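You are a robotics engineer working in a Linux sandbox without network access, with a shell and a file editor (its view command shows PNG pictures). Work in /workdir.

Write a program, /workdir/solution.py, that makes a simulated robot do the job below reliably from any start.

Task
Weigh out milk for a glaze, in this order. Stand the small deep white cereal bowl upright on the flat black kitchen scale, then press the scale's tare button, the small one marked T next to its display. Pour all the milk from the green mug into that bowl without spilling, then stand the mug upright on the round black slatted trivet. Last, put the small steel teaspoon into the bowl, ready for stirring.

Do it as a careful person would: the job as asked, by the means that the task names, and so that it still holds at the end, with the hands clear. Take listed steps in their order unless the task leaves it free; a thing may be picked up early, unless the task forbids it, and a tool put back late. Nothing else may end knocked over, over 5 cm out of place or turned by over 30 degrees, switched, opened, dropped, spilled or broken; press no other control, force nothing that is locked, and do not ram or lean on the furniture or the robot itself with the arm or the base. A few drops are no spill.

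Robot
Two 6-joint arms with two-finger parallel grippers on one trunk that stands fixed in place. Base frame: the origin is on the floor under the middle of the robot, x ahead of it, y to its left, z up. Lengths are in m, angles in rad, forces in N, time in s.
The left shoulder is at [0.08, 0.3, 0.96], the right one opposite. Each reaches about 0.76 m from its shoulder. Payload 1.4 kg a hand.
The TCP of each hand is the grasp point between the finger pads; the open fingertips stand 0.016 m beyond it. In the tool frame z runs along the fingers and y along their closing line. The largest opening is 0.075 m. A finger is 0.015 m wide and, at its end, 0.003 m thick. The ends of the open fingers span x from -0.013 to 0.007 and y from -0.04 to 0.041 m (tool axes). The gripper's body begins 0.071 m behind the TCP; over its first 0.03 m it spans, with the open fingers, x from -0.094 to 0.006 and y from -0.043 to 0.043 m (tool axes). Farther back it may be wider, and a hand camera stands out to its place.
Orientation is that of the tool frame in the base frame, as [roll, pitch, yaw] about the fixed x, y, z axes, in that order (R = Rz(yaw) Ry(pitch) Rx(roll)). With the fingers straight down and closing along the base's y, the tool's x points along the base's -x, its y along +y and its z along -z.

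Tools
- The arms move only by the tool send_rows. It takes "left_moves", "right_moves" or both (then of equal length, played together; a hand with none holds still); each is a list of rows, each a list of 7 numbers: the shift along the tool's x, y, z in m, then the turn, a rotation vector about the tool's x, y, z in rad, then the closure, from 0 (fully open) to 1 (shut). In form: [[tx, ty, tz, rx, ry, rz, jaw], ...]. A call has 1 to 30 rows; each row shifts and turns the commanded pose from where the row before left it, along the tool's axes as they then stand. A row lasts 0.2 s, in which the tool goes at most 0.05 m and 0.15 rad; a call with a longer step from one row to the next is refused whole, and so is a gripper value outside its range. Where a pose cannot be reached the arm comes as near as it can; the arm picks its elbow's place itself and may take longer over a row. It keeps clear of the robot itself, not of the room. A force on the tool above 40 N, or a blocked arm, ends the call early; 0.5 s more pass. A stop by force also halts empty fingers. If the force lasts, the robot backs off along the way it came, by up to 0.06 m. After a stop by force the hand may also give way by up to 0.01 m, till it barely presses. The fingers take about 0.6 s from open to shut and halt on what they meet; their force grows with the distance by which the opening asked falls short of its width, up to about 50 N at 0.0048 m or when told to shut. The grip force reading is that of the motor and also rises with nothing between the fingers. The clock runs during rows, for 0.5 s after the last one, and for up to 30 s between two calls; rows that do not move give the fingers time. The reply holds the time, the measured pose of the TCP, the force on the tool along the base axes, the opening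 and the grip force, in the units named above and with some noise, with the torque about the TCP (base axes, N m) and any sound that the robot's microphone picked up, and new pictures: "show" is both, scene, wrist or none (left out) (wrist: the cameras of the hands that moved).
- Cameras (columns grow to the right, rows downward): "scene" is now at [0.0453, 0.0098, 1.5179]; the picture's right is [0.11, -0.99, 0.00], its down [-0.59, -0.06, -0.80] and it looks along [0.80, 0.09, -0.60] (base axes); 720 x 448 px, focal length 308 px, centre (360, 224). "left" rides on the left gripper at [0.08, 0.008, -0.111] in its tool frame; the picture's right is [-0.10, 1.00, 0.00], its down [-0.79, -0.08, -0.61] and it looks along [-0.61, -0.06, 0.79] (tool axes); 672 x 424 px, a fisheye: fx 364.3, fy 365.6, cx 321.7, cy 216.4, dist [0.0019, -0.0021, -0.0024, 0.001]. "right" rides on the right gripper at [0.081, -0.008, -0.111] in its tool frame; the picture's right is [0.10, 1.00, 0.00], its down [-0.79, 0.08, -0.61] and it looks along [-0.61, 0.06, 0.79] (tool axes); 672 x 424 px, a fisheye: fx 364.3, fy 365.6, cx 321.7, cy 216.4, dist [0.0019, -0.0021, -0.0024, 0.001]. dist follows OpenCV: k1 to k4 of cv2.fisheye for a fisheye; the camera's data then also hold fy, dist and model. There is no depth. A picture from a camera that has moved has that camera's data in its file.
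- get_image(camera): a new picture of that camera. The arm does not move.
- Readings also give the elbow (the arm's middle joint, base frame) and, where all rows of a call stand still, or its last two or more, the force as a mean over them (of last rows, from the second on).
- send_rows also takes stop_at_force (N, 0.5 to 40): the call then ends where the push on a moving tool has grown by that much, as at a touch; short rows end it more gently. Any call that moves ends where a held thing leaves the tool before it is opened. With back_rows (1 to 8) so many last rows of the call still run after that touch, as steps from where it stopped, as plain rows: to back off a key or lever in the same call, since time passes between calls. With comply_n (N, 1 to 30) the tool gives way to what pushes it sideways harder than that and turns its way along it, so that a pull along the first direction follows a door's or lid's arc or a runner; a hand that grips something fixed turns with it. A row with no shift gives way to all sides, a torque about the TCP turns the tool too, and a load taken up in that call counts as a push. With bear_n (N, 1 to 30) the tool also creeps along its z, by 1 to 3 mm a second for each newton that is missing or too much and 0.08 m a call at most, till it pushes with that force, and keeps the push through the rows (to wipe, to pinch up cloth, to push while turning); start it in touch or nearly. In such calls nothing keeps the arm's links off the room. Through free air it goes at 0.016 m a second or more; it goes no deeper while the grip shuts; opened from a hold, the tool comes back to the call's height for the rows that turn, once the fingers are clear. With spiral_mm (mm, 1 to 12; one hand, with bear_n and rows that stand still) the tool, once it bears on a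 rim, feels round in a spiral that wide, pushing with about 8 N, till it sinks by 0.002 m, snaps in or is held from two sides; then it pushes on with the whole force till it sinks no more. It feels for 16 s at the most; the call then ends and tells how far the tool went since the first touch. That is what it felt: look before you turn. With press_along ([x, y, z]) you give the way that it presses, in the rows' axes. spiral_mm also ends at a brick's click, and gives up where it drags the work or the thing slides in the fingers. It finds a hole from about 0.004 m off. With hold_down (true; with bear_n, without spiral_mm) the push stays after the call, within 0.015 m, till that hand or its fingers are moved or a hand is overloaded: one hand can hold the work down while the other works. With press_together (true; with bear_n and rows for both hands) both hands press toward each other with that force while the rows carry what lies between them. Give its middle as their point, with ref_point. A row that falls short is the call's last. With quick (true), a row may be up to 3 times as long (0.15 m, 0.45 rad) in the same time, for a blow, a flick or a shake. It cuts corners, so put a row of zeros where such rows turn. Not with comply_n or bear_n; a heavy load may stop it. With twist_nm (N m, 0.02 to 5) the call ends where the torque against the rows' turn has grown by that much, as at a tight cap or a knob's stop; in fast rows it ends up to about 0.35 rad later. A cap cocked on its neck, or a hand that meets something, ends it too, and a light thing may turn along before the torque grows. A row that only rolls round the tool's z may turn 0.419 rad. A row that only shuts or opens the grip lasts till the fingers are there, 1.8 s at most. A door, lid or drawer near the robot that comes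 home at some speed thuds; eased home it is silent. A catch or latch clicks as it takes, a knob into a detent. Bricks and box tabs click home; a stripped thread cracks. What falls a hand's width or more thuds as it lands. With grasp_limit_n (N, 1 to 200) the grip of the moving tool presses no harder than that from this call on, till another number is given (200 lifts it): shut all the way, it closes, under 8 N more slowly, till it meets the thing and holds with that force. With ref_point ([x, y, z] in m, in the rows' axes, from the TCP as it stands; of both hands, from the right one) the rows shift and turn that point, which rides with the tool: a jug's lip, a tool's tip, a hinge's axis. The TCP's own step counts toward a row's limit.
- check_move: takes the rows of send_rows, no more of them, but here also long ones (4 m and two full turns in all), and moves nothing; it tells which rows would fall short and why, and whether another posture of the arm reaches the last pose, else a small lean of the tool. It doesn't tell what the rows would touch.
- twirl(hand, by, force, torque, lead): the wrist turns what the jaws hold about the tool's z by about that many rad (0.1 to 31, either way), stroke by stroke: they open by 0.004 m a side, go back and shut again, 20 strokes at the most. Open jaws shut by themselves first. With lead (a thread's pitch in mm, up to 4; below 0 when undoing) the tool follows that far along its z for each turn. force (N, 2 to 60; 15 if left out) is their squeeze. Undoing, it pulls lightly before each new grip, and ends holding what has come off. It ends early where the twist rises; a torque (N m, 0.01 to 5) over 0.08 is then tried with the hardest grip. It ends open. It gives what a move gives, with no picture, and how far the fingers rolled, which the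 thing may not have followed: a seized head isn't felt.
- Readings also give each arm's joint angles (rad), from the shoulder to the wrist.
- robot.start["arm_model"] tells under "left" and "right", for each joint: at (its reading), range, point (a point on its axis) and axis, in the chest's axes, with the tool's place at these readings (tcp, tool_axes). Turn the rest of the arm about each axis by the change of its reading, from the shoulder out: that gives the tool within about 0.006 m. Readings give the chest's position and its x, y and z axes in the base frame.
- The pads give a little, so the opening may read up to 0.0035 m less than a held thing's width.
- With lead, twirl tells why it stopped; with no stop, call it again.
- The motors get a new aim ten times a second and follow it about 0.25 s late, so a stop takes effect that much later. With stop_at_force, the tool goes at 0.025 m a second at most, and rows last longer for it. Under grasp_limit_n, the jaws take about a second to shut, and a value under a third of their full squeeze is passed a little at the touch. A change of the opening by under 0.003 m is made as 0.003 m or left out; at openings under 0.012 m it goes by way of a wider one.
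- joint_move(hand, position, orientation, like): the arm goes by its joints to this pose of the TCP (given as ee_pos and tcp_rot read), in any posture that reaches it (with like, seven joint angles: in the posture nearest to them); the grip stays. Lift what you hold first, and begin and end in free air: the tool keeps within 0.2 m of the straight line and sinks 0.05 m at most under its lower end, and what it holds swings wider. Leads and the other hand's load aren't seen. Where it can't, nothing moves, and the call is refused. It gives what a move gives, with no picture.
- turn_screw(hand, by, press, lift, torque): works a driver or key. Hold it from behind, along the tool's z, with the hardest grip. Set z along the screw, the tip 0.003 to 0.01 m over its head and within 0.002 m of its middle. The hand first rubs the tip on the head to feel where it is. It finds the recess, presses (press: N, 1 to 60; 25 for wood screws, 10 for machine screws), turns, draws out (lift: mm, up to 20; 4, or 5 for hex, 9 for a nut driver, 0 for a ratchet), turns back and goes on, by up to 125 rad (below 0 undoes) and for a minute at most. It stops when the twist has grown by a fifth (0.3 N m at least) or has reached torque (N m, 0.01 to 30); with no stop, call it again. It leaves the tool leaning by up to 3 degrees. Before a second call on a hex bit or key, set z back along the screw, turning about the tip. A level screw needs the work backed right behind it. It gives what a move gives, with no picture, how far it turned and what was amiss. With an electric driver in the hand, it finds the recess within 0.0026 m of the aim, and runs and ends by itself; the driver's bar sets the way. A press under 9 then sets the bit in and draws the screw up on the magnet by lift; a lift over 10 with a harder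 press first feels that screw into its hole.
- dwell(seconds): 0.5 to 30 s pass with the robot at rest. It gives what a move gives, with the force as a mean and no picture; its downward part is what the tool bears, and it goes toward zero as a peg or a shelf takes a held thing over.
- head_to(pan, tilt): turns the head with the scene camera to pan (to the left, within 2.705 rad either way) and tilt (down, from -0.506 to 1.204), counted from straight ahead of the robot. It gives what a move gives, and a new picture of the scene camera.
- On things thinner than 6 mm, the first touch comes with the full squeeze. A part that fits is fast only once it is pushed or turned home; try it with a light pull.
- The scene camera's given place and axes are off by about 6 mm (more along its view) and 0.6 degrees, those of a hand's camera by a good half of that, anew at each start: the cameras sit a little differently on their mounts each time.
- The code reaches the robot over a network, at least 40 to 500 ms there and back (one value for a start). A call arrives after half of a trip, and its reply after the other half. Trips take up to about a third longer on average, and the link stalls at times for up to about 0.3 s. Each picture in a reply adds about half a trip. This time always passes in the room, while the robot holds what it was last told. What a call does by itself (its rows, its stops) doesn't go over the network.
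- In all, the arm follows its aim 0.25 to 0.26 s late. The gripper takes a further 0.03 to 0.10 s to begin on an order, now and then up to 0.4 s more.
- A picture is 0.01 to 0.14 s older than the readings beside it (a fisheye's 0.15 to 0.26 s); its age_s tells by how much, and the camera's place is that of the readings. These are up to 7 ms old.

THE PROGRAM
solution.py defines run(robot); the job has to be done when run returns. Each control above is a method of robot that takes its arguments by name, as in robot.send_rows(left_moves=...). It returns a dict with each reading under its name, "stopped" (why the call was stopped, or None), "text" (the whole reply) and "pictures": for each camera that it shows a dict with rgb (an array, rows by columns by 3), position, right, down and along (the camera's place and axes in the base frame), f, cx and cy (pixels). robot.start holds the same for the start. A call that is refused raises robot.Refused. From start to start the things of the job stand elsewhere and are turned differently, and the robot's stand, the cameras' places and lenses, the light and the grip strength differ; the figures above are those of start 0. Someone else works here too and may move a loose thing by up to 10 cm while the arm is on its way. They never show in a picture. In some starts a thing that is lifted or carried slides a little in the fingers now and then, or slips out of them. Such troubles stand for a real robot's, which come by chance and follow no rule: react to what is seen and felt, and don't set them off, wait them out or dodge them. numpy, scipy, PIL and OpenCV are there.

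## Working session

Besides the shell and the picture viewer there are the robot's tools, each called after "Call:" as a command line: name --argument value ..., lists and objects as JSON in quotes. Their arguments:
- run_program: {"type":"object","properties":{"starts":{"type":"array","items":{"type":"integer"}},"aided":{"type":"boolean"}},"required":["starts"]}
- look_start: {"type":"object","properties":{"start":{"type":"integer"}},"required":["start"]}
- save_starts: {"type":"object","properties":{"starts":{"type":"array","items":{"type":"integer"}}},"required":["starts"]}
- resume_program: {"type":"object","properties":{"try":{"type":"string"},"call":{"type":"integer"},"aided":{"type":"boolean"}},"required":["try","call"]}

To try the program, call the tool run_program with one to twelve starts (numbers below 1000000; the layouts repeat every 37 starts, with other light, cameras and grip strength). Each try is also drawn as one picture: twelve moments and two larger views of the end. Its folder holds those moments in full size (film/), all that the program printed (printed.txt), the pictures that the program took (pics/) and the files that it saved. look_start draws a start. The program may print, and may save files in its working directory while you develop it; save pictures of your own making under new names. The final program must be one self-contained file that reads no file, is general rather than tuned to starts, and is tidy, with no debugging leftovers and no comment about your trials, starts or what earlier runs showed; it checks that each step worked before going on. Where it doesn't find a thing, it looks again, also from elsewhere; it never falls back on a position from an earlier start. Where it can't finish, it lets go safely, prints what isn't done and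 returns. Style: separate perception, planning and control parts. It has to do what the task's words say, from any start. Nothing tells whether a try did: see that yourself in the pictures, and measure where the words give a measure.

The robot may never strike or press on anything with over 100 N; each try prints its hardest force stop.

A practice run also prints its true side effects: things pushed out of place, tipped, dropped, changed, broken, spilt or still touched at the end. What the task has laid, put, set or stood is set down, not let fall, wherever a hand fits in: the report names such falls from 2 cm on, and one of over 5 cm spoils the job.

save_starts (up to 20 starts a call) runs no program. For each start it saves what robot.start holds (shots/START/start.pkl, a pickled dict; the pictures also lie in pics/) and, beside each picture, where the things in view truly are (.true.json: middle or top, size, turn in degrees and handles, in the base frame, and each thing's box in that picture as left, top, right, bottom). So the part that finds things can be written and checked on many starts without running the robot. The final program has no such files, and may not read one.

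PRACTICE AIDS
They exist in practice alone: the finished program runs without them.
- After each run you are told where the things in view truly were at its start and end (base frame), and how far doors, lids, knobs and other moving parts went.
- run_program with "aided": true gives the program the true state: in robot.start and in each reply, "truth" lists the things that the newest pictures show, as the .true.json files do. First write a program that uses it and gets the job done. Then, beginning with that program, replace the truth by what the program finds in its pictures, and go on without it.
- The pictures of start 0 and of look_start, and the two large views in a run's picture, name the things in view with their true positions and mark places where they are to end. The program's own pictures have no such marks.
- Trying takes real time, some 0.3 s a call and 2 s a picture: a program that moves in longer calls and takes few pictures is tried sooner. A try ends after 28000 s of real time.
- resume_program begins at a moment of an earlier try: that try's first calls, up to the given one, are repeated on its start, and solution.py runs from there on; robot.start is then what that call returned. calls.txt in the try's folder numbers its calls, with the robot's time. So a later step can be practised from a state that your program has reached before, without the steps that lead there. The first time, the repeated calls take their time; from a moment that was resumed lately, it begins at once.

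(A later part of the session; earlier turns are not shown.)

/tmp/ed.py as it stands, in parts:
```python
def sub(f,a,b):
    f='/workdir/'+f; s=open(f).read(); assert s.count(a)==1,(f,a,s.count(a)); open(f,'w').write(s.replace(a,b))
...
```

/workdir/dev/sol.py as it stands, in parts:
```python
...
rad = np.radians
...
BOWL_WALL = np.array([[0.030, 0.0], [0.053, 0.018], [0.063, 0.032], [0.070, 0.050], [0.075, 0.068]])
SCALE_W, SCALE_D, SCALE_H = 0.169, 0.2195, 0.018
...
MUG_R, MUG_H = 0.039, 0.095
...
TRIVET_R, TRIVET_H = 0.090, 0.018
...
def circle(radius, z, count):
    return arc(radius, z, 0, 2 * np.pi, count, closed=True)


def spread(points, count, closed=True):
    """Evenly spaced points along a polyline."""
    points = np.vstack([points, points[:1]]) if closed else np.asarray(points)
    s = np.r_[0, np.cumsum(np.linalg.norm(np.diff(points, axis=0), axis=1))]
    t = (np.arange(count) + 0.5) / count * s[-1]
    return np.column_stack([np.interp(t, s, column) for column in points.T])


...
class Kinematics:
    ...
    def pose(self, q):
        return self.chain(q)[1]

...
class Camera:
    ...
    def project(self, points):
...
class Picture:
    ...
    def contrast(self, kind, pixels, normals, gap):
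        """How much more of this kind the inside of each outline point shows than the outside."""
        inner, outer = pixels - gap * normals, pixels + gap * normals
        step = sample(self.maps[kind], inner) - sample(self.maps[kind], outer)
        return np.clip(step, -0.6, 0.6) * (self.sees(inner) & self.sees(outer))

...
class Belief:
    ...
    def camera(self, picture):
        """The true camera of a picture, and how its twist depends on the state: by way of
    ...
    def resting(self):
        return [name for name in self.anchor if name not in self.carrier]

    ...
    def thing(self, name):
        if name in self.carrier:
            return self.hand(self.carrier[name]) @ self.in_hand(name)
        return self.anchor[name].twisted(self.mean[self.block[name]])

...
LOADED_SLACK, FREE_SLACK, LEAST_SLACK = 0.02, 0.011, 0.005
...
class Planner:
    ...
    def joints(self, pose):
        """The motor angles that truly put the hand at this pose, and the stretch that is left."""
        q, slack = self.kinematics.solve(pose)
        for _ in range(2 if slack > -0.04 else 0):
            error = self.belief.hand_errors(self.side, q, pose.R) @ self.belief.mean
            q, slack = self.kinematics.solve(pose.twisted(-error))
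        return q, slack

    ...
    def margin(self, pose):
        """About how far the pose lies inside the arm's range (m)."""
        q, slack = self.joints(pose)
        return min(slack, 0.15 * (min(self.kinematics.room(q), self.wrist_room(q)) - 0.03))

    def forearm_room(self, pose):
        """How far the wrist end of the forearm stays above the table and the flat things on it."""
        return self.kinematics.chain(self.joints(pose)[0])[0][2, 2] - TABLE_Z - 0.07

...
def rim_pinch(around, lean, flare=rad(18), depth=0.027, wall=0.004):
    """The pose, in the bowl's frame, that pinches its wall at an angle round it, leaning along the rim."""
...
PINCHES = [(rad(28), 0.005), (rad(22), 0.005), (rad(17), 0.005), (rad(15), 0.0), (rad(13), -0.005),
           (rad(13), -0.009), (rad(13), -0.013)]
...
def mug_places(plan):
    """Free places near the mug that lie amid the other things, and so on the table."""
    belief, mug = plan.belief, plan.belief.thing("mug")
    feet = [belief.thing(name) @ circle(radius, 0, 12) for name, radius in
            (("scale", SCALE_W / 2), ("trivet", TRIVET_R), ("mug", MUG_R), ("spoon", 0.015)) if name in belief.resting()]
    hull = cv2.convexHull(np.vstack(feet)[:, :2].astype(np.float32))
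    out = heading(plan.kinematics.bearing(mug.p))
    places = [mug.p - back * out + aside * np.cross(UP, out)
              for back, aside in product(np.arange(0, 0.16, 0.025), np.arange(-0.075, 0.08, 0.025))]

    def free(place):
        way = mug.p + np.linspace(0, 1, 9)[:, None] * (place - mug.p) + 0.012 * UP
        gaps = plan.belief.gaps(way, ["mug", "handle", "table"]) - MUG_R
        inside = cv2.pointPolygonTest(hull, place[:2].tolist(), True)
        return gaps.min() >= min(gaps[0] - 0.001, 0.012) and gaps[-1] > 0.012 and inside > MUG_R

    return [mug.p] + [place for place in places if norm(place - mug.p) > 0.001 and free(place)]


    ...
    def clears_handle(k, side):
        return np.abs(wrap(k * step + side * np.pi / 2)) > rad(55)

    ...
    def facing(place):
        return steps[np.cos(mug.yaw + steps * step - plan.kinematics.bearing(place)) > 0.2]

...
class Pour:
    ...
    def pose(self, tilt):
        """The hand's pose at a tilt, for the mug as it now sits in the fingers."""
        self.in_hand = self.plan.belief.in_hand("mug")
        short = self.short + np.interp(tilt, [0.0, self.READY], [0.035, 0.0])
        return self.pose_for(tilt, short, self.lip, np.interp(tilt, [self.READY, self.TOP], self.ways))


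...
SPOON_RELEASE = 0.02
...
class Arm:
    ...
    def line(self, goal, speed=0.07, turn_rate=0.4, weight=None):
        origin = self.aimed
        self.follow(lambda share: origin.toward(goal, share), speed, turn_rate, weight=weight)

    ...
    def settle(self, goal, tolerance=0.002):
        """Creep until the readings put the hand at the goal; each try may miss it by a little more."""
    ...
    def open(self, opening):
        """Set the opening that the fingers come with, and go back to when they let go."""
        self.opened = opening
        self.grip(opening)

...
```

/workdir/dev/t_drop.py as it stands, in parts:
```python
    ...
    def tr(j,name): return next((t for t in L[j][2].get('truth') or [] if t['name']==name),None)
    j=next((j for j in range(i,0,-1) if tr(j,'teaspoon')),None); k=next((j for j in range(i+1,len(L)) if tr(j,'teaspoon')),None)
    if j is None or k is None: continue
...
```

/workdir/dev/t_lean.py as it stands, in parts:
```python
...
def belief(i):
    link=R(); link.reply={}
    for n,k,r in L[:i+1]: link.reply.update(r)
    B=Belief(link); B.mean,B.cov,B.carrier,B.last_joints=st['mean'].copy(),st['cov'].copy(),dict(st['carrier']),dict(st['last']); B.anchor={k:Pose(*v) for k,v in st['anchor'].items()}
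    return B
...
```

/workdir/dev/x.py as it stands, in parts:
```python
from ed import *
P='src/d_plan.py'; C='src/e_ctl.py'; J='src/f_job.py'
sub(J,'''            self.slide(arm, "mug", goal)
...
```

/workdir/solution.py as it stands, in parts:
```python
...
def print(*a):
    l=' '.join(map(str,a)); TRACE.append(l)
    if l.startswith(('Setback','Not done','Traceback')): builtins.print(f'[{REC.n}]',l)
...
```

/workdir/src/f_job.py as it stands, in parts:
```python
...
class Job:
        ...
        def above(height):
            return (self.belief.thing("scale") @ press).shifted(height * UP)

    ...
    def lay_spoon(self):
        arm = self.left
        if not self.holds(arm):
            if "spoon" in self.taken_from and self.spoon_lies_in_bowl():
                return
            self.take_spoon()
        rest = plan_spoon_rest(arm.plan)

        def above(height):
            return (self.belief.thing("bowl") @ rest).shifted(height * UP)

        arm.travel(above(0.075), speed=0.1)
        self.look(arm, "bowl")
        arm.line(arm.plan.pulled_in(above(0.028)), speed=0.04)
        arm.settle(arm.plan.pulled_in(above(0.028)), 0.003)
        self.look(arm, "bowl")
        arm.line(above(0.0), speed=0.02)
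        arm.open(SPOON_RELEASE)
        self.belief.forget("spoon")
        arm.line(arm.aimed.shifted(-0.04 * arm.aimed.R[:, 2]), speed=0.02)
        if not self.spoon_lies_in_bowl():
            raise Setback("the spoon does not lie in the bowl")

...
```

```bash
cd /workdir && sed -i 's/for j in range(i,0,-1) if tr/for j in range(i-1,0,-1) if tr/' dev/t_drop.py && python dev/t_drop.py 043 045 046 047 048 049 050 051
```

```text
043_start41 tilt 80 -> 36 dz 0.0 low 0.0 -> 1.0 drop 17.0 off [ -4. -23.]
043_start42 tilt 72 -> 38 dz 0.0 low 2.0 -> -1.0 drop 16.0 off [20. 17.]
043_start43 tilt 124 -> 154 dz 0.0 low 16.0 -> 5.0 drop 33.0 off [13. 14.]
043_start46 tilt 59 -> 39 dz 0.0 low 7.0 -> 0.0 drop 17.0 off [  7. -34.]
043_start73 tilt 85 -> 43 dz 0.0 low 1.0 -> 1.0 drop 12.0 off [-10. -41.]
045_start47 tilt 40 -> 35 dz 0.0 low 2.0 -> 1.0 drop 4.0 off [  1. -33.]
045_start48 tilt 59 -> 39 dz 0.0 low -3.0 -> -1.0 drop 7.0 off [ 10. -31.]
045_start49 tilt 73 -> 39 dz 0.0 low 3.0 -> 0.0 drop 21.0 off [21. 11.]
045_start50 tilt 62 -> 35 dz 0.0 low 4.0 -> 1.0 drop 21.0 off [  1. -19.]
045_start52 tilt 62 -> 36 dz 0.0 low 0.0 -> 1.0 drop 15.0 off [15. 20.]
045_start53 tilt 71 -> 34 dz 0.0 low -1.0 -> 1.0 drop 19.0 off [14.  8.]
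045_start54 tilt 64 -> 38 dz 0.0 low 2.0 -> 0.0 drop 6.0 off [  4. -38.]
045_start55 tilt 63 -> 36 dz 0.0 low -1.0 -> 1.0 drop 16.0 off [ -1. -23.]
046_start57 tilt 75 -> 38 dz 0.0 low 7.0 -> 0.0 drop 14.0 off [24. 22.]
046_start58 tilt 56 -> 41 dz 0.0 low 4.0 -> -1.0 drop 16.0 off [  8. -28.]
046_start59 tilt 54 -> 37 dz 0.0 low -2.0 -> 0.0 drop 5.0 off [ -5. -31.]
046_start60 tilt 67 -> 36 dz 0.0 low -2.0 -> 1.0 drop 12.0 off [  5. -26.]
046_start61 tilt 79 -> 37 dz 0.0 low 5.0 -> -1.0 drop 26.0 off [12.  7.]
046_start63 tilt 50 -> 36 dz 0.0 low 1.0 -> 1.0 drop 8.0 off [  4. -31.]
046_start64 tilt 49 -> 38 dz 0.0 low -2.0 -> 0.0 drop 5.0 off [  1. -34.]
046_start65 tilt 65 -> 38 dz 0.0 low 0.0 -> -1.0 drop 17.0 off [ -4. -23.]
046_start66 tilt 63 -> 38 dz 0.0 low 6.0 -> -1.0 drop 18.0 off [  6. -28.]
047_start47 tilt 46 -> 36 dz 0.0 low -2.0 -> 1.0 drop 3.0 off [  1. -35.]
047_start49 tilt 79 -> 36 dz 0.0 low 7.0 -> 0.0 drop 27.0 off [22. 10.]
047_start57 tilt 50 -> 36 dz 0.0 low 4.0 -> 1.0 drop 8.0 off [15. 31.]
048_start49 tilt 71 -> 37 dz 0.0 low 0.0 -> 0.0 drop 19.0 off [20. 10.]
048_start68 tilt 40 -> 36 dz 0.0 low 3.0 -> 2.0 drop 5.0 off [ -2. -34.]
048_start70 tilt 68 -> 35 dz 0.0 low 2.0 -> 1.0 drop 21.0 off [  0. -21.]
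048_start71 tilt 61 -> 36 dz 0.0 low 6.0 -> 2.0 drop 22.0 off [ -1. -24.]
048_start72 tilt 66 -> 36 dz 0.0 low -1.0 -> 2.0 drop 12.0 off [16. 23.]
048_start74 tilt 67 -> 38 dz 0.0 low -2.0 -> 0.0 drop 13.0 off [  2. -30.]
049_start44 tilt 41 -> 37 dz 0.0 low 1.0 -> 0.0 drop 4.0 off [ 33. -15.]
050_start72 tilt 59 -> 38 dz 0.0 low 0.0 -> 0.0 drop 11.0 off [ -1. -32.]
051_start108 tilt 67 -> 37 dz 0.0 low 17.0 -> 0.0 drop 35.0 off [  0. -18.]
051_start56 tilt 49 -> 36 dz 0.0 low -2.0 -> 1.0 drop 6.0 off [17. 28.]
051_start62 tilt 63 -> 39 dz 0.0 low -2.0 -> 0.0 drop 7.0 off [ -1. -34.]
051_start82 tilt 66 -> 38 dz 0.0 low 4.0 -> 0.0 drop 21.0 off [  9. -22.]
```

```bash
cd /workdir && grep -n "lay_spoon" -A60 runs/051_start108/trace.txt | cut -c1-230 | tail -50
```

```text
172:[264   573] ===== lay_spoon
173-[264   573] take_spoon
174-[264   573]  survey spoon bowl
175-[265   575]   scene {'scale': 0.69, 'trivet': 0.91, 'bowl': 0.94, 'mug': 0.53} | scale [3.8, -4.1] -0.0 bowl [4.1, -4.2] mug [3.4, -5.3] -3.1 trivet [3.5, -4.2] spoon [0.5, -5.0] 1.5
176-[265   575]   locate spoon True [559.4, 175.6, 880.0] 91.0 0.27 | scale [3.8, -4.1] -0.0 bowl [4.1, -4.2] mug [3.4, -5.3] -3.1 trivet [3.5, -4.2] spoon [3.4, -4.4] 1.0
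177-[265   575]  plan_spoon_grasp pitch 73.1 near finger up -12.0 lean 11.7 (0.1s)
178-[268   582]  left {'scale': 1.0, 'bowl': 1.0} hand [1.2, -0.5, 0.2] 0.3 | scale [3.1, -3.9] 0.0 bowl [3.3, -3.9] mug [2.9, -5.1] -3.1 trivet [3.0, -4.0] spoon [3.4, -4.4] 1.0
179-[268   582]  locate spoon True [559.8, 181.3, 880.0] 90.5 0.19 | scale [3.1, -3.9] 0.0 bowl [3.3, -3.9] mug [2.9, -5.1] -3.1 trivet [3.0, -4.0] spoon [3.8, 1.3] 0.5
180-[268   582]  plan_spoon_grasp pitch 73.1 near finger up -12.0 lean 11.7 (0.1s)
181-[277   600]  lift left spoon 0.0
182-[277   600]   tip in spoon frame [11.5, -1.8, 6.8] force [9.4, -5.0, 6.7] 0
183-[278   602]   grip 0.0 -> 4.6
184-[279   605]   true (2, 0.907)
185-[279   605]   -> opening 4.6 weight 0.0
186-[279   605] plan_spoon_rest pitch 30.0 slope 59.8 (4.0s)
187-[283   618] left {'trivet': 0.57, 'bowl': 0.85, 'mug': 0.88} hand [0.8, 0.3, 1.0] 0.3 | scale [3.1, -3.8] -0.0 bowl [3.3, -3.9] mug [2.0, -5.0] -3.1 trivet [2.9, -4.0] spoon* [5.1, -1.0, -3.2] tilt 65.5
188-[284   618] scene {'scale': 0.83, 'trivet': 0.89, 'bowl': 0.87, 'mug': 0.57} | scale [3.1, -3.9] -0.0 bowl [3.3, -3.9] mug [2.1, -5.0] -3.1 trivet [2.9, -4.0] spoon* [5.2, -1.1, -3.1] tilt 65.5
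189-[290   629] left {'bowl': 0.95, 'mug': 0.93} hand [-0.1, -0.0, -0.4] 0.1 | scale [3.1, -3.8] 0.0 bowl [3.3, -3.9] mug [2.1, -5.1] -3.1 trivet [2.9, -4.0] spoon* [4.9, 0.2, -2.8] tilt 66.4
190-[291   629] scene {'scale': 0.78, 'trivet': 0.87, 'mug': 0.53} | scale [3.1, -3.8] 0.0 bowl [3.3, -3.9] mug [2.1, -5.1] -3.1 trivet [2.9, -4.0] spoon* [4.9, 0.2, -2.8] tilt 66.4
191-[292   634] lag left [0.2, 2.0, 9.3] [-0.1, -0.9, -0.0, 0.1, 0.4, 0.1] lead [-0.2, -0.8, 0.5, -0.9, 0.4, -0.0]
192-[294   639] view left bowl 50 -20 70
193-[297   644]  left {'scale': 1.0, 'bowl': 0.98, 'mug': 0.81} hand [-0.3, 0.3, 0.6] 0.2 | scale [3.1, -3.9] 0.0 bowl [3.3, -4.0] mug [2.0, -5.2] -3.1 trivet [2.9, -4.0]
194-[297   644] steel_in_bowl 0.0667361835245047 (0.0s)
195-[299   651] cpu 21
```

```bash
cd /workdir && cp -r src dev/src_051 && cd dev && python - <<'P'
from ed import *
sub('src/f_job.py','''        arm.line(above(0.0), speed=0.02)
        arm.open(SPOON_RELEASE)''','''        arm.line(above(0.0), speed=0.02)
        arm.settle(above(0.0), 0.004)
        arm.open(SPOON_RELEASE)''')
P
cd /workdir; awk 'length>120 {print FILENAME":"FNR": "length": "$0}' src/*.py
```

```text
src/b_see.py:386: 124:                 scores += picture.contrast(outline.kind, pixels + moved - camera.project(points), normals, 4) @ outline.used
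src/d_plan.py:190: 123:     grasps = (rim_pinch(bearing - bowl.yaw + np.pi + sign * rad(aside), sign * rad(lean)) for lean, aside, sign in choices)
src/d_plan.py:258: 121:             (("scale", SCALE_W / 2), ("trivet", TRIVET_R), ("mug", MUG_R), ("spoon", 0.015)) if name in belief.resting()]
src/d_plan.py:299: 121:                 effort = np.minimum(effort, np.where(clears_handle(a - steps, side), 1, np.inf) + np.roll(effort, a - b))
src/d_plan.py:307: 121:              for a, side, (rank, pinch) in product(facing(mug.p), (1, -1), enumerate(PINCHES)) if clears_handle(a, side)]
src/d_plan.py:345: 122:             rooms = self.plan.margin(pose), self.plan.joints(pose)[1] - LOADED_SLACK + 0.005, self.plan.forearm_room(pose)
src/d_plan.py:422: 127:     wall = bowl @ np.vstack([circle(radius - 0.002, z, 72) for radius, z in [*spread(BOWL_WALL[2:], 6, False), BOWL_WALL[-1]]])
```

```bash
cd /workdir && sed -n 1,330p src/b_see.py
```

```text
# ======================================================================================
# Perception
# ======================================================================================

class Camera:
    """A pinhole or fisheye camera; the pose's axes are right, down and along."""

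    def __init__(self, data, pose=None):
        self.data = data
        if pose is None:
            u, _, vt = np.linalg.svd(np.column_stack([data["right"], data["down"], data["along"]]))
            pose = Pose(data["position"], u @ vt)
        self.pose = pose
        self.focal = np.array([data["f"], data.get("fy", data["f"])])
        self.fisheye = data.get("model") == "fisheye"
        self.centre = np.array([data["cx"], data["cy"]]) - (0.0 if self.fisheye else 0.5)

    def at(self, pose):
        return Camera(self.data, pose)

    def project(self, points):
        v = (points - self.pose.p) @ self.pose.R
        if not self.fisheye:
            return v[..., :2] / np.maximum(v[..., 2:], 0.02) * self.focal + self.centre
        r = np.maximum(np.hypot(v[..., 0], v[..., 1]), 1e-9)
        angle = np.arctan2(r, v[..., 2])
        bent = angle * np.polyval([*self.data["dist"][::-1], 1.0], np.minimum(angle, 1.3) ** 2)
        return v[..., :2] * (bent / r)[..., None] * self.focal + self.centre

    def pixels_per_metre(self, points):
        return self.focal[0] / np.linalg.norm(points - self.pose.p, axis=-1)


def sample(image, pixels, border=cv2.BORDER_REPLICATE):
    grid = np.ascontiguousarray(pixels, np.float32).reshape(-1, pixels.shape[-2], 2)
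    values = cv2.remap(image, grid, None, cv2.INTER_LINEAR, borderMode=border)
    return values.reshape(pixels.shape[:-1] + image.shape[2:])


class Picture:
    """A picture, with maps in which each kind of thing stands out from the wooden top."""

    def __init__(self, data, source):
        self.source = source
        self.camera = self.nominal = Camera(data)
        self.rgb = cv2.GaussianBlur(data["rgb"].astype(np.float32), (0, 0), 0.8)
        red, green, blue = cv2.split(np.log(self.rgb + 12))
        self.maps = {"grey": blue - 1.15 * red, "dark": -0.6 * red, "white": 1.5 * blue - red,
                     "green": 2 * green - 2.3 * red, "bright": 0.6 * green, "steel": blue - 1.65 * red,
                     "glaze": np.minimum(green - red + 0.1, green - blue - 0.2)}
        self.free = np.ones(red.shape, np.float32)

    def hide(self, hulls):
        """Leave out of account what lies within these point sets (in pixels)."""
        covered = np.zeros(self.free.shape, np.uint8)
        for pixels in hulls:
            cv2.fillConvexPoly(covered, cv2.convexHull(np.clip(pixels, -3000, 3000).astype(np.int32)), 1)
        self.free = 1.0 - cv2.dilate(covered, np.ones((7, 7), np.uint8)).astype(np.float32)

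    def sees(self, pixels):
        return sample(self.free, pixels, cv2.BORDER_CONSTANT) > 0.99

    def values(self, kind, points):
        """A map's values at points in the base frame, and whether they are in view."""
        pixels = self.camera.project(points)
        return sample(self.maps[kind], pixels), self.sees(pixels)

    def contrast(self, kind, pixels, normals, gap):
        """How much more of this kind the inside of each outline point shows than the outside."""
        inner, outer = pixels - gap * normals, pixels + gap * normals
        step = sample(self.maps[kind], inner) - sample(self.maps[kind], outer)
        return np.clip(step, -0.6, 0.6) * (self.sees(inner) & self.sees(outer))

    def edges(self, kind, pixels, normals, reach):
        """Along each normal, the distance to the best edge within `reach` pixels, and whether there is one."""
        offsets = np.arange(-reach - 4, reach + 4.01, 0.5)
        line = pixels[:, None] + normals[:, None] * offsets[:, None]
        values, seen = sample(self.maps[kind], line), self.sees(line)
        steps = (values[:, 4:-12] - values[:, 12:-4]) * (seen[:, 4:-12] & seen[:, 12:-4])
        offsets = offsets[8:-8]
        best = np.argmax(steps * (1 - 0.3 * (offsets / reach) ** 2), axis=1)
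        rows = np.arange(len(pixels))
        colours = sample(self.rgb, line)[rows[:, None], best[:, None] + np.arange(2, 15)]
        span = colours[:, 0] - colours[:, -1]
        mix = np.einsum("nkc,nc->nk", colours - colours[:, -1:], span) / (np.sum(span ** 2, 1)[:, None] + 1e-6)
        return offsets[best] + 0.5 * (np.clip(mix, 0, 1).sum(1) - 6.5), steps[rows, best] > 0.15


class Outline:
    """A closed curve on a thing, the kind of map that is high inside it, and how far the visible
    edge lies outside it (for the middle line of a round bar)."""

    def __init__(self, points, kind, swell=0.0, used=None):
        self.points, self.kind, self.swell = points, kind, swell
        self.used = np.ones(len(points), bool) if used is None else used

    def seen(self, camera, points):
        """Pixels and outward normals, given the curve's points in the base frame."""
        pixels = camera.project(points)
        along = np.roll(pixels, -1, axis=-2) - np.roll(pixels, 1, axis=-2)
        normals = along[..., ::-1] * [1, -1] / (np.linalg.norm(along, axis=-1, keepdims=True) + 1e-9)
        outward = np.sum(normals * (pixels - pixels.mean(-2, keepdims=True)), axis=(-1, -2), keepdims=True)
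        normals = normals * np.sign(outward)
        return pixels + normals * self.swell * camera.pixels_per_metre(points)[..., None], normals


def outlines(name, eye):
    """The outlines of a thing in its own frame, as they show from `eye` (in that frame).
    Level outlines are left out where they are seen too nearly edge on."""
    if name == "mug":
        facing = azimuth(eye)
        half = np.arccos(MUG_R / max(norm(eye[:2]), 1.05 * MUG_R))
        foot = arc(MUG_R - 0.003, 0.002, facing - half, facing + half, 21)
        wall = arc(MUG_R, 0.008, facing - half, facing + half, 2)
        rim = arc(MUG_R + 0.0003, MUG_H, facing + half, facing - half, 21)
        return [Outline(spread(np.vstack([foot, wall[1:], rim, wall[:1]]), 72), "green")]
    if name == "bowl":
        rim = Outline(circle(BOWL_R - 0.002, BOWL_H - 0.0005, 64), "white", 0.002)
        return [rim] if eye[2] - BOWL_H > 0.14 * norm(eye[:2]) else []
    if eye[2] - SCALE_H < 0.25 * norm(eye[:2]):
        return []
    if name == "trivet":
        return [Outline(circle(TRIVET_R - 0.004, TRIVET_H - 0.0035, 64), "grey", 0.004)]
    plate = rounded_rectangle(SCALE_W - 0.002, SCALE_D - 0.002, 0.019, SCALE_H - 0.001)
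    display = rounded_rectangle(DISPLAY_W, DISPLAY_D, 0.0005, 0.0) + DISPLAY_AT
    return [Outline(spread(plate, 80), "grey", 0.001), Outline(spread(display, 28), "bright")]


def finger_outlines(opening):
    """The fingers as their own camera sees them, in tool axes."""
    loop = spread(FINGER_EDGE, 44) + [0, opening / 2, 0]
    return [Outline(loop * [1, sign, 1], "dark", used=loop[:, 2] > -0.042) for sign in (1, -1)]


def placed(points, places, yaws):
    """Copies of a set of points, one for each upright pose."""
    c, s = np.cos(yaws)[:, None], np.sin(yaws)[:, None]
    x, y, z = points.T
    return places[:, None] + np.stack([c * x - s * y, s * x + c * y, z + 0 * c], axis=-1)


def table_grid(region, step):
    """Points on the table within a region (x from, x to, y from, y to), as rows and columns."""
    xs, ys = np.arange(region[0], region[1], step), np.arange(region[2], region[3], step)
    return np.stack(np.meshgrid(xs, ys, [TABLE_Z], indexing="ij"), axis=-1)[:, :, 0]


def both_ways(reach, step):
    return step * np.arange(-int(reach / step), int(reach / step) + 1)


def region_round(p, reach):
    return p[0] - reach, p[0] + reach, p[1] - reach, p[1] + reach


class Belief:
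    """A Kalman filter over where the things are and how far the cameras and hands lie from where
    they are read. Every picture corrects all of it, by the edges of the things in view."""

    RESTING = np.array([1e-4, 1e-4, 1e-4, 0.02, 0.02, 2e-4])
    LEANING = np.array([0.2, 0.2, 1e-4, 0.02, 0.02, 0.005])
    HELD = np.array([0.1, 0.1, 0.1, 0.005, 0.005, 0.005])
    OFFSETS = np.array([0.005, 0.008, 0.008, 0.036, 0.02, 0.042])
    FLEX, PLAY = np.array([0.015, 0.015, 0.06]), 0.003
    TOOL = np.array([0.005] * 3 + [0.003] * 3)
    DRIFT = np.array([0.004] * 3 + [0.0013] * 3)
    SUPPORTED = 0.5

    def __init__(self, link):
        self.link = link
        self.kinematics = {side: Kinematics(link.reply, side) for side in SIDES}
        self.home_jacobians = {side: arm.jacobian(arm.home) for side, arm in self.kinematics.items()}
        spreads = {"scene": [0.011] * 3 + [0.007] * 3}
        for side in SIDES:
            spreads[side] = np.r_[self.OFFSETS, self.FLEX, self.PLAY, self.TOOL]
            spreads[side + " drift"] = self.DRIFT
            spreads[side + " camera"] = [0.007] * 3 + [0.004] * 3
        spreads.update({name: self.RESTING for name in (*OUTLINED, "spoon")})
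        ends = np.cumsum([len(s) for s in spreads.values()])
        self.block = {name: slice(end - len(s), end) for (name, s), end in zip(spreads.items(), ends)}
        self.mean = np.zeros(ends[-1])
        self.cov = np.diag(np.concatenate(list(spreads.values())) ** 2)
        self.anchor, self.carrier, self.last_joints = {}, {}, {}

    # ---- the hands

    def drift_kept(self, side, q):
        """The share of the hand's unexplained error at the last picture that still holds at q."""
        last = self.last_joints.get(side)
        return 0.0 if last is None else np.exp(-norm(q - last) ** 2 / 0.6)

    def hand_errors(self, side, q, R):
        """The matrix that takes the state to the twist from a hand's reading to its true pose: offsets of
        the joints, their flex, play in the first one, offsets of the tool, and a drift. At the arm's
        home the wrist's offsets only turn the hand."""
        J = self.kinematics[side].jacobian(q)
        offsets, matrix = J.copy(), np.zeros((6, len(self.mean)))
        offsets[3:, 3:] -= self.home_jacobians[side][3:, 3:]
        matrix[:, self.block[side]] = np.hstack([offsets, -J[:, 1:4] * J[5, 1:4], J[:, :1] * self.link.swung[side],
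                                                 np.kron(np.eye(2), R)])
        matrix[:, self.block[side + " drift"]] = np.eye(6) * self.drift_kept(side, q)
        return matrix

    def present_errors(self, side):
        return self.hand_errors(side, read_joints(self.link.reply, side), read_pose(self.link.reply, side).R)

    def hand(self, side):
        return read_pose(self.link.reply, side).twisted(self.present_errors(side) @ self.mean)

    def camera(self, picture):
        """The true camera of a picture, and how its twist depends on the state: by way of
        its mount, and by way of the hand that carries it."""
        side, pose = picture.source, picture.nominal.pose
        by_mount, by_hand = np.zeros((2, 6, len(self.mean)))
        by_mount[:, self.block["scene" if side == "scene" else side + " camera"]] = np.kron(np.eye(2), pose.R)
        pose = pose.twisted(by_mount @ self.mean)
        if side != "scene":
            read = read_pose(self.link.reply, side)
            pose = self.hand(side) @ read.inverse() @ pose
            by_hand = self.present_errors(side)
            by_hand[3:] += np.cross(by_hand[:3].T, pose.p - read.p).T
        return picture.nominal.at(pose), by_mount, by_hand

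    # ---- the things

    def knows(self, name):
        return name in self.anchor

    def resting(self):
        return [name for name in self.anchor if name not in self.carrier]

    def carried(self, side):
        return next((name for name, carrier in self.carrier.items() if carrier == side), None)

    def in_hand(self, name):
        """A held thing's pose in tool axes."""
        return Pose(np.zeros(3)).twisted(self.mean[self.block[name]]) @ self.anchor[name]

    def slide(self, name):
        """How far the middle of a held thing has moved in the fingers since they shut on it."""
        middle = 0.04 * UP
        return norm(self.in_hand(name) @ middle - self.anchor[name] @ middle)

    def thing(self, name):
        if name in self.carrier:
            return self.hand(self.carrier[name]) @ self.in_hand(name)
        return self.anchor[name].twisted(self.mean[self.block[name]])

    def thing_errors(self, name):
        """How a thing's twist depends on the state, and the point about which it turns."""
        if name not in self.carrier:
            return np.eye(len(self.mean))[self.block[name]], self.thing(name).p
        hand, matrix = self.hand(self.carrier[name]), self.present_errors(self.carrier[name])
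        matrix[:, self.block[name]] = np.kron(np.eye(2), hand.R)
        return matrix, hand.p

    def put(self, name, pose, carrier=None):
        """Start a thing's estimate afresh: standing, leaning or in a hand."""
        block = self.block[name]
        spreads = self.LEANING if pose.tilt > 0.01 else self.RESTING + [0, 0, 0.2 * (name == "scale"), 0, 0, 0]
        self.forget(name)
        if carrier:
            self.carrier[name], pose, spreads = carrier, self.hand(carrier).inverse() @ pose, self.HELD
        self.anchor[name] = pose
        self.mean[block] = self.cov[block, :] = self.cov[:, block] = 0
        self.cov[block, block] = np.diag(spreads ** 2)

    def forget(self, name):
        self.anchor.pop(name, None)
        self.carrier.pop(name, None)

    def turn_to(self, name, yaw):
        self.anchor[name] = self.anchor[name] @ upright(np.zeros(3), yaw - self.thing(name).yaw)

    def height_under(self, p):
        """The height of what a thing at p would stand on."""
        for name, height in (("scale", SCALE_H), ("trivet", TRIVET_H)):
            if self.knows(name) and distance_to(name, self.thing(name), np.r_[p[:2], TABLE_Z + height / 2]) < 0:
                return TABLE_Z + height
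        return TABLE_Z

    def gaps(self, points, ignore=()):
        """How far points lie from the table and from the things on it."""
        gaps = np.ones(points.shape[:-1]) if "table" in ignore else points[..., 2] - TABLE_Z
        for name in self.resting():
            for part in {name, "handle" if name == "mug" else name} - set(ignore):
                gaps = np.minimum(gaps, distance_to(part, self.thing(name), points))
        return gaps

    def unhidden(self, points, eye, names, behind=0.0):
        """Whether the line of sight to each point, drawn on behind it, misses these things."""
        toward = (eye - points) / np.linalg.norm(eye - points, axis=-1, keepdims=True)
        rays = points[..., None, :] + np.arange(-behind, 0.2, 0.006)[:, None] * toward[..., None, :]
        clear = np.ones(points.shape[:-1], bool)
        for name in filter(self.knows, names):
            clear &= distance_to(name, self.thing(name), rays).min(-1) > 0.003
        return clear

    # ---- taking in a picture

    def take(self, source):
        """The newest picture of a camera, with the robot's own parts masked."""
        picture = Picture(self.link.reply["pictures"][source], source)
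        for side in SIDES:
            q, block = read_joints(self.link.reply, side), self.block[side + " drift"]
            kept = self.drift_kept(side, q)
            self.mean[block] *= kept
            self.cov[block, :] *= kept
            self.cov[:, block] *= kept
            self.cov[block, block] += np.diag((1.02 - kept ** 2) * self.DRIFT ** 2)
            self.last_joints[side] = q
        self.mask_robot(picture)
        return picture

    def mask_robot(self, picture):
        picture.camera = camera = self.camera(picture)[0]
        ball = np.vstack([np.eye(3), -np.eye(3)])
        finger = np.vstack([spread(FINGER_EDGE, 40), [[0.004, 0.027, -0.054], [0.004, 0.026, -0.07]]])
        body = np.array(list(product((-0.094, 0.006), (-0.06, 0.06), (-0.066, -0.085))))
        parts = []
        for side in SIDES if picture.source == "scene" else [picture.source]:
            hand, shift = self.hand(side), [0, self.link.reply[side + "_opening"] / 2, 0]
            parts += [hand @ ((finger + shift) * [1, sign, 1]) for sign in (1, -1)] + [hand @ body]
            if picture.source == "scene":
                joints = self.kinematics[side].chain(read_joints(self.link.reply, side))[0]
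                joints = np.vstack([joints, hand @ [[-0.044, 0, -0.1], [0.085, 0, -0.115]]])
                parts += [np.vstack([a + r * ball, b + r * ball])
                          for a, b, r in zip(joints, joints[1:], (0.06, 0.06, 0.055, 0.045, 0.022))]
```

```bash
cd /workdir && sed -n 330,530p src/b_see.py; cat src/c_find.py
```

```text
                          for a, b, r in zip(joints, joints[1:], (0.06, 0.06, 0.055, 0.045, 0.022))]
        picture.hide([camera.project(part) for part in parts])

    def curves(self, picture, name):
        """A thing's outlines, or the fingers', each with its points in the base frame."""
        if name == "fingers":
            hand = self.hand(picture.source)
            return [(o, hand @ o.points) for o in finger_outlines(self.link.reply[picture.source + "_opening"])]
        pose = self.thing(name)
        return [(o, pose @ o.points) for o in outlines(name, pose.inverse() @ picture.camera.pose.p)]

    def measure(self, picture, name, reach):
        """Edge misfits (in standard deviations) with their gradients, and the number of points in view."""
        camera, by_mount, by_hand = self.camera(picture)
        picture.camera = camera
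        misfits, gradients, in_view = [np.zeros(0)], [np.zeros((0, len(self.mean)))], 0
        for outline, points in self.curves(picture, name):
            pixels, normals = outline.seen(camera, points)
            offsets, found = picture.edges(outline.kind, pixels, normals, reach)
            visible = outline.used & picture.sees(pixels - 3 * normals) & picture.sees(pixels + 3 * normals)
            visible &= self.unhidden(points, camera.pose.p, {"bowl", "mug"} - {name})
            in_view += visible.sum()
            keep = found & visible
            if not keep.any():
                continue
            points, normals = points[keep], normals[keep]
            moves = camera.project(points + 1e-5 * np.eye(3)[:, None]) - camera.project(points)
            g = np.einsum("knc,nc->nk", moves, normals) / 1e-5
            rows = -np.hstack([np.cross(points - camera.pose.p, g), g])
            if name == "fingers":
                rows, model_error = rows @ by_mount, 0.0002
            else:
                by_thing, pivot = self.thing_errors(name)
                rows = rows @ (by_mount + by_hand) + np.hstack([np.cross(points - pivot, g), g]) @ by_thing
                model_error = 0.0006
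            deviation = np.hypot(0.5, model_error * camera.pixels_per_metre(points))
            misfits.append(offsets[keep] / deviation)
            gradients.append(rows / deviation[:, None])
        return np.concatenate(misfits), np.vstack(gradients), in_view

    def support(self, picture, name):
        """The share of a thing's visible outline that lies on edges, or None if too little is in view."""
        misfits, _, in_view = self.measure(picture, name, 3)
        return np.sum(np.abs(misfits) < 2) / in_view if in_view >= 20 else None

    def align(self, picture, names, by, block):
        """Turn the camera, by way of one block of the state, until the outlines lie near their edges."""
        camera, variances = picture.camera, np.diag(by @ self.cov @ by.T)
        pans = both_ways(min(2.5 * np.sqrt(variances[:3].sum() / 3 + variances[3:].sum() / 0.06), 0.17), 0.01)
        rolls = both_ways(1.8 * np.sqrt(variances[:3].sum()), 0.04)
        turns = np.array(sorted(product(pans, pans, rolls), key=norm)) @ camera.pose.R.T
        scores = np.zeros(len(turns))
        for name in names:
            for outline, points in self.curves(picture, name):
                pixels, normals = outline.seen(camera, points)
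                moved = camera.project(points - np.cross(turns[:, None], points - camera.pose.p))
                scores += picture.contrast(outline.kind, pixels + moved - camera.project(points), normals, 4) @ outline.used
        self.mean[block] += np.linalg.lstsq(by[:, block], np.r_[turns[np.argmax(scores)], 0, 0, 0], rcond=None)[0]

    def fit(self, picture, names, reaches=(10, 6, 3, 3), align=None):
        """One filter update from the edges of these things. Those that do not lie where they were
        believed to are left out; returns the support of each."""
        prior, information = self.mean.copy(), np.linalg.inv(self.cov)
        supports, names = {}, list(names)
        while names:
            if align:
                self.align(picture, names, *align)
            for reach in reaches:
                parts = [self.measure(picture, name, reach) for name in names]
                misfit, H = np.concatenate([p[0] for p in parts]), np.vstack([p[1] for p in parts])
                step = np.zeros(len(prior))
                for width in (reach, reach / 2, reach / 3):
                    weight = 0.2 / (1 + ((misfit - H @ step) / width) ** 2)
                    normal = information + H.T @ (H * weight[:, None])
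                    step = np.linalg.solve(normal, H.T @ (weight * misfit) - information @ (self.mean - prior))
                self.mean += step
            supports.update({name: self.support(picture, name) for name in names})
            worst = min(names, key=lambda name: -1 if supports[name] is None else supports[name])
            if (supports[worst] or 0) >= self.SUPPORTED:
                self.cov = np.linalg.inv(normal)
                self.cov = (self.cov + self.cov.T) / 2
                break
            names = [name for name in names if name != worst and supports[name] is not None]
            self.mean = prior.copy()
            picture.camera = self.camera(picture)[0]
        picture.camera = self.camera(picture)[0]
        return supports

    def fit_fingers(self, picture):
        """Learn how a hand's camera sits on its mount from the fingers in its picture."""
        picture.hide([])
        self.fit(picture, ["fingers"], align=(self.camera(picture)[1], self.block[picture.source + " camera"]))
        self.mask_robot(picture)

    def likeliest_slide(self, picture, name):
        """The twist in the plane of the finger pads by which a held thing's outlines show best."""
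        hand, camera = self.hand(self.carrier[name]), picture.camera
        shifts = np.arange(-0.021, 0.022, 0.007)
        slides = [np.array([0, pivot, 0, x, 0, z]) for pivot, x, z in product(rad(range(-48, 49, 8)), shifts, shifts)]

        def score(slide):
            pose = hand @ Pose(np.zeros(3)).twisted(self.mean[self.block[name]] + slide) @ self.anchor[name]
            return sum(picture.contrast(outline.kind, *outline.seen(camera, pose @ outline.points), gap).mean()
                       for outline, gap in product(outlines(name, pose.inverse() @ camera.pose.p), (8, 18)))

        return max(slides, key=score)

    def track(self, picture, name):
        """Fit a held thing where it was held, and if it shows badly there, also where it may have slid to."""
        self.cov[self.block[name], self.block[name]] += np.diag(self.HELD ** 2)
        mean, cov, outcomes = self.mean.copy(), self.cov.copy(), []
        for slid in (False, True):
            self.mean, self.cov = mean.copy(), cov.copy()
            if slid:
                self.mean[self.block[name]] += self.likeliest_slide(picture, name)
            support = self.fit(picture, [name], (30, 18, 10, 6, 3, 3))[name]
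            if not slid or (support or 0) > max(outcomes[0][0], self.SUPPORTED) + 0.1:
                outcomes.append((support, self.mean, self.cov))
            if support is None or support > 0.85:
                break
        support, self.mean, self.cov = outcomes[-1]
        picture.camera = self.camera(picture)[0]
        return support

    def update(self, picture):
        """Take in all things that a picture shows; returns the support of each. Of held things,
        only the mug shows well enough to be followed in the fingers."""
        held = ["mug"] if "mug" in self.carrier else []
        resting = [name for name in OUTLINED if name in self.resting()]
        if picture.source == "scene":
            return self.fit(picture, held + resting)
        supports = {name: self.track(picture, name) for name in held if self.carrier[name] == picture.source}
        by_hand = self.camera(picture)[2], self.block[picture.source + " drift"]
        return {**supports, **self.fit(picture, resting, (14, 10, 6, 3, 3), align=by_hand)}

    # ---- finding a thing anew

    def search(self, picture, name, region):
        """The poses on the table, within a region, at which a thing's outlines show best."""
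        camera, step = picture.camera, 0.012 if name == "scale" else 0.008
        places = table_grid(region, step).reshape(-1, 3)
        eyes = camera.pose.p - places
        gap = max(2.0, 0.7 * step * camera.pixels_per_metre(places.mean(0)))
        if name == "scale":
            yaws = np.outer(np.arange(0, 2 * np.pi, rad(10)), np.ones(len(places)))
        else:
            yaws = np.arctan2(eyes[:, 1], eyes[:, 0])[None]
        scores = np.zeros(yaws.shape)
        for outline in outlines(name, np.array([norm(eyes.mean(0)[:2]), 0, eyes[0, 2]])):
            kind = "dark" if name == "trivet" else outline.kind
            for score, yaw in zip(scores, yaws):
                points = placed(outline.points[::2], places, yaw)
                score += picture.contrast(kind, *outline.seen(camera, points), gap).sum(1)
        best, poses = scores.max(0), []
        for _ in range(3):
            k = np.argmax(best)
            poses.append(upright(places[k], yaws[np.argmax(scores[:, k]), k]))
            best = np.where(np.linalg.norm(places - places[k], axis=1) < 0.04, -np.inf, best)
        return poses

    def stances(self, name, pose, eye):
        """The ways in which a thing may stand that shows at this pose on the table. A bowl or a mug
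        may also stand on a flat thing, or lean on its edge."""
        if name not in ("bowl", "mug"):
            return [pose]
        rise = (eye - pose.p) / (eye - pose.p)[2]
        pose = upright(pose.p, self.thing(name).yaw) if self.knows(name) else pose
        raised = pose.shifted(SCALE_H * rise)
        uphill = sum(step * (self.height_under(pose.p + step) > TABLE_Z) for step in circle(0.07, 0, 24))
        leaning = [pose.turned(lean * np.cross(unit(uphill), UP), pose.p + 0.06 * UP).shifted(0.006 * rise)
                   for lean in rad([12, 25]) if norm(uphill) > 0.01]
        return [raised if self.height_under(raised.p) > TABLE_Z else pose, *leaning]

    def locate(self, picture, name, region):
        """Find a thing anew within a region. Nothing changes if it does not show there."""
        if name == "spoon":
            pose = find_spoon(self, picture, region)
            if pose:
                self.put(name, pose)
            return pose is not None
        before = best = self.mean, self.cov, self.anchor
        least = self.SUPPORTED + 0.1
        for place in self.search(picture, name, region):
            for pose in self.stances(name, place, picture.camera.pose.p):
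                self.mean, self.cov, self.anchor = (part.copy() for part in before)
                self.put(name, pose)
                support = (self.fit(picture, [name])[name] or 0) - 0.15 * (pose.tilt > 0.01)
                if support >= least:
                    least, best = support, (self.mean, self.cov, self.anchor)
            self.mean, self.cov, self.anchor = best
            picture.camera = self.camera(picture)[0]
            if best is not before:
                return True
        return False


SPOON_BOWL_AT = 0.047
SPOON_REACH = 0.73
SPOON_SCORE = 0.15


def spoon_scores(belief, picture, places, yaws):
    """For each pose, how much a spoon's shape stands out from the table round it, as steel or as a
    dark line. Shapes that run on beyond the spoon's ends count less."""
    gap = max(0.003, 2.5 / picture.camera.pixels_per_metre(places.mean(0)))
    x = np.linspace(-0.066, 0.066, 23)
    half, z = np.interp(x, SPOON[:, 0], SPOON[:, 1]), np.interp(x, SPOON[:, 0], SPOON[:, 2])
    lines = [np.column_stack([x, y, z]) for y in (-half - gap, -0.6 * half, 0 * half, 0.6 * half, half + gap)]
    ends = [SPOON[end] * [1, 0, 1] + [sign * (gap + extra), 0, 0]
            for sign, end in ((-1, 0), (1, -1)) for extra in (0.002, 0.008, 0.016)]
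    shape, beyond = placed(np.vstack(lines), places, yaws), placed(np.array(ends), places, yaws)
    ridge, overrun = -0.1, 0.0
    for kind in ("steel", "dark"):
        across, seen = (array.reshape(len(places), 5, -1) for array in picture.values(kind, shape))
        flanks = across[:, [0, 4]]
        ridge = np.clip(across[:, 1:4] - flanks.max(1, keepdims=True), ridge, 0.3)
        table = np.median(flanks, axis=(1, 2))[:, None]
        overrun = np.clip(picture.values(kind, beyond)[0] - table - 0.08, overrun, 0.3)
    ridge = ridge.mean(1) * seen.all(1)
    overrun *= belief.gaps(beyond, ["table", "spoon"]) > 0.012
    return 0.5 * (ridge[:, x < 0.026].mean(1) + ridge[:, x > 0.026].mean(1)) - 0.7 * overrun.mean(1)


def find_spoon(belief, picture, region):
    """The pose of the teaspoon within a region, or None. Patches of steel suggest where its bowl is;
    those on other things, or far beyond the arm's reach, do not count."""
    grid = table_grid(region, 0.003)
    steel, seen = picture.values("steel", grid + 0.01 * UP)
    patches = (cv2.GaussianBlur(steel, (0, 0), 2.5) - cv2.GaussianBlur(steel, (0, 0), 7)) * seen
    peaks = (patches == cv2.dilate(patches, np.ones((7, 7)))) & (patches > 0.03)
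    centres = grid[peaks][np.argsort(-patches[peaks])]
    centres = centres[belief.unhidden(centres + 0.01 * UP, picture.camera.pose.p, OUTLINED)]

    def best_near(guess, step, yaw_step, yaw_count):
        _, centre, yaw = guess
        steps = np.array(list(product(range(-2, 3), range(-2, 3), range(-yaw_count, yaw_count + 1))))
        yaws, centres = yaw + yaw_step * steps[:, 2], centre + step * steps * [1, 1, 0]
        places = centres - SPOON_BOWL_AT * np.column_stack([np.cos(yaws), np.sin(yaws), 0 * yaws])
        scores = spoon_scores(belief, picture, places, yaws) - (places[:, 0] > SPOON_REACH)
        k = np.argmax(scores)
        return scores[k], centres[k], yaws[k]

    guesses = [best_near((0.0, centre, 0.0), 0.004, rad(4), 45) for centre in centres[:40]]
    guesses = [best_near(best_near(guess, 0.002, rad(1.5), 4), 0.0007, rad(0.5), 3)
               for guess in sorted(guesses, key=lambda guess: -guess[0])[:4]]
    score, centre, yaw = max(guesses, key=lambda guess: guess[0], default=(0.0, None, None))
    return upright(centre - SPOON_BOWL_AT * heading(yaw), yaw) if score > SPOON_SCORE else None


def steel_in_bowl(belief, picture):
    """The share of the white bowl's mouth through which something thin and dark shows."""
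    steps = np.arange(-0.062, 0.0621, 0.001)
    grid = np.stack(np.meshgrid(steps, steps, [BOWL_H]), axis=-1)[:, :, 0]
    values, seen = picture.values("bright", belief.thing("bowl") @ grid)
    inside = seen & (np.hypot(grid[..., 0], grid[..., 1]) < 0.058)
    strokes = cv2.morphologyEx(np.where(inside, values, values.min()), cv2.MORPH_BLACKHAT, np.ones((25, 25), np.uint8))
    return float(np.sum(inside & (strokes > 0.15)) / max(inside.sum(), 1))


HANDLE_YAWS = rad(np.arange(-180, 180, 2))


def handle_votes(belief, picture):
    """For each way that the mug may face, how well the picture shows a handle there: as green
    where it would stand out from the mug, and as a lighter band where it would lie before it."""
    mug, eye = belief.thing("mug"), picture.camera.pose.p
    points = mug @ placed(spread(MUG_HANDLE, 14, closed=False), np.zeros((1, 3)), HANDLE_YAWS - mug.yaw)
    glaze, seen = picture.values("glaze", points)
    stands_out = seen & belief.unhidden(points, eye, ("mug", "bowl"), behind=0.12)
    before = seen & ~stands_out & belief.unhidden(points, eye, ("mug", "bowl")) & (points[..., 2] > mug.p[2] + 0.05)
    aside = 0.011 * unit(np.cross(UP, mug.p - eye))
    left, middle, right = (picture.values("bright", points + k * aside)[0] for k in (-1, 0, 1))
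    band = np.clip((middle - np.maximum(left, right)) / 0.1, -0.3, 1) * (glaze > 0)
    return (np.clip(glaze / 0.12, -1, 1) * stands_out + (band - 0.2) * before).sum(1)


def handle_yaw(votes):
    """The way that the mug faces, by the votes of its pictures, or None if they do not tell."""
    weights = np.exp(0.5 * (votes - votes.max()))
    mean = weights @ np.exp(1j * HANDLE_YAWS) / weights.sum()
    return float(np.angle(mean)) if votes.max() > -2 and abs(mean) > 0.99 else None


def display_width(belief, picture):
    """The share of the scale's display that its text spans, or None if the display is not in plain view."""
    xs, ys = np.linspace(-0.45, 0.45, 91), np.linspace(-0.33, 0.33, 16)
    grid = np.stack(np.meshgrid(xs * DISPLAY_W, ys * DISPLAY_D, [0.0]), axis=-1)[:, :, 0]
    points = belief.thing("scale") @ (grid + DISPLAY_AT)
    values, seen = picture.values("bright", points)
    seen &= belief.unhidden(points, picture.camera.pose.p, ("mug", "bowl"))
    strokes = cv2.morphologyEx(values, cv2.MORPH_BLACKHAT, np.ones((1, 17), np.uint8))
    ink = np.sort(strokes, axis=0)[-2]
    width = float(np.ptp(xs[ink >= 0.35 * ink.max()]))
    return width if seen.all() and ink.max() > 0.12 and width > 0.38 else None
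```

```bash
cd /workdir/dev && python - <<'P'
from ed import *
sub('src/b_see.py','''                moved = camera.project(points - np.cross(turns[:, None], points - camera.pose.p))
                scores += picture.contrast(outline.kind, pixels + moved - camera.project(points), normals, 4) @ outline.used
''','''                turned = points - np.cross(turns[:, None], points - camera.pose.p)
                moved = pixels + camera.project(turned) - camera.project(points)
                scores += picture.contrast(outline.kind, moved, normals, 4) @ outline.used
''')
sub('src/d_plan.py','''    grasps = (rim_pinch(bearing - bowl.yaw + np.pi + sign * rad(aside), sign * rad(lean)) for lean, aside, sign in choices)
''','''    nearest = bearing - bowl.yaw + np.pi
    grasps = (rim_pinch(nearest + sign * rad(aside), sign * rad(lean)) for lean, aside, sign in choices)
''')
sub('src/d_plan.py','''    feet = [belief.thing(name) @ circle(radius, 0, 12) for name, radius in
            (("scale", SCALE_W / 2), ("trivet", TRIVET_R), ("mug", MUG_R), ("spoon", 0.015)) if name in belief.resting()]
''','''    radii = {"scale": SCALE_W / 2, "trivet": TRIVET_R, "mug": MUG_R, "spoon": 0.015}
    feet = [belief.thing(name) @ circle(radius, 0, 12) for name, radius in radii.items() if name in belief.resting()]
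''')
sub('src/d_plan.py','''                effort = np.minimum(effort, np.where(clears_handle(a - steps, side), 1, np.inf) + np.roll(effort, a - b))
''','''                one_more = np.where(clears_handle(a - steps, side), np.roll(effort, a - b) + 1, np.inf)
                effort = np.minimum(effort, one_more)
''')
sub('src/d_plan.py','''             for a, side, (rank, pinch) in product(facing(mug.p), (1, -1), enumerate(PINCHES)) if clears_handle(a, side)]
''','''             for a, side, (rank, pinch) in product(facing(mug.p), (1, -1), enumerate(PINCHES))
             if clears_handle(a, side)]
''')
sub('src/d_plan.py','''            rooms = self.plan.margin(pose), self.plan.joints(pose)[1] - LOADED_SLACK + 0.005, self.plan.forearm_room(pose)
            return min(*rooms, 0.015) - 0.002 * abs(way - np.pi / 2)
''','''            stretch = self.plan.joints(pose)[1] - LOADED_SLACK + 0.005
            room = min(self.plan.margin(pose), stretch, self.plan.forearm_room(pose), 0.015)
            return room - 0.002 * abs(way - np.pi / 2)
''')
sub('src/d_plan.py','''    wall = bowl @ np.vstack([circle(radius - 0.002, z, 72) for radius, z in [*spread(BOWL_WALL[2:], 6, False), BOWL_WALL[-1]]])
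''','''    rings = [*spread(BOWL_WALL[2:], 6, closed=False), BOWL_WALL[-1]]
    wall = bowl @ np.vstack([circle(radius - 0.002, z, 72) for radius, z in rings])
''')
P
cd /workdir; awk 'length>120 {print FILENAME":"FNR": "length": "$0}' src/*.py; bash dev/mk.sh; cp dev/sol.py solution.py; python -m py_compile solution.py; cd dev; OMP_NUM_THREADS=1 python t_plan.py 0 7 34 19
python - <<'P'
import ast,re
s=open('/workdir/solution.py').read(); t=ast.parse(s)
names=set()
for n in ast.walk(t):
    if isinstance(n,(ast.FunctionDef,ast.ClassDef)): names.add(n.name)
    if isinstance(n,ast.Name) and isinstance(n.ctx,ast.Store): names.add(n.id)
    if isinstance(n,ast.Attribute) and isinstance(n.ctx,ast.Store): names.add(n.attr)
    if isinstance(n,ast.arg): names.add(n.arg)
print('used once:',[n for n in names if len(re.findall(r'\b'+n+r'\b',s))<2])
P
```

```text
0 bowl pitch 43 left 20 r 0.757 12/0/-80 12/20/-90 -3/30/-90 T(28/5,-100,74) HANDLE 0 27 sp 8.0 slope 55.8 7s
7 bowl pitch 49 left 21 r 0.74 12/0/-80 14/0/-80 11/30/-90 HANDLE 0 27 sp -8.0 slope 44.1 3s
34 bowl pitch 43 left 26 r 0.74 12/0/-80 14/0/-80 11/30/-90 T(15/0,50,90) T(28/5,80,111) HANDLE 0 27 sp 11.9 slope 50.4 6s
19 bowl pitch 49 left 25 r 0.74 12/0/-80 14/0/-80 11/30/-90 T(13/-13,50,158) HANDLE 0 24 sp 0.0 slope 40.8 4s
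used once: ['__matmul__']
```

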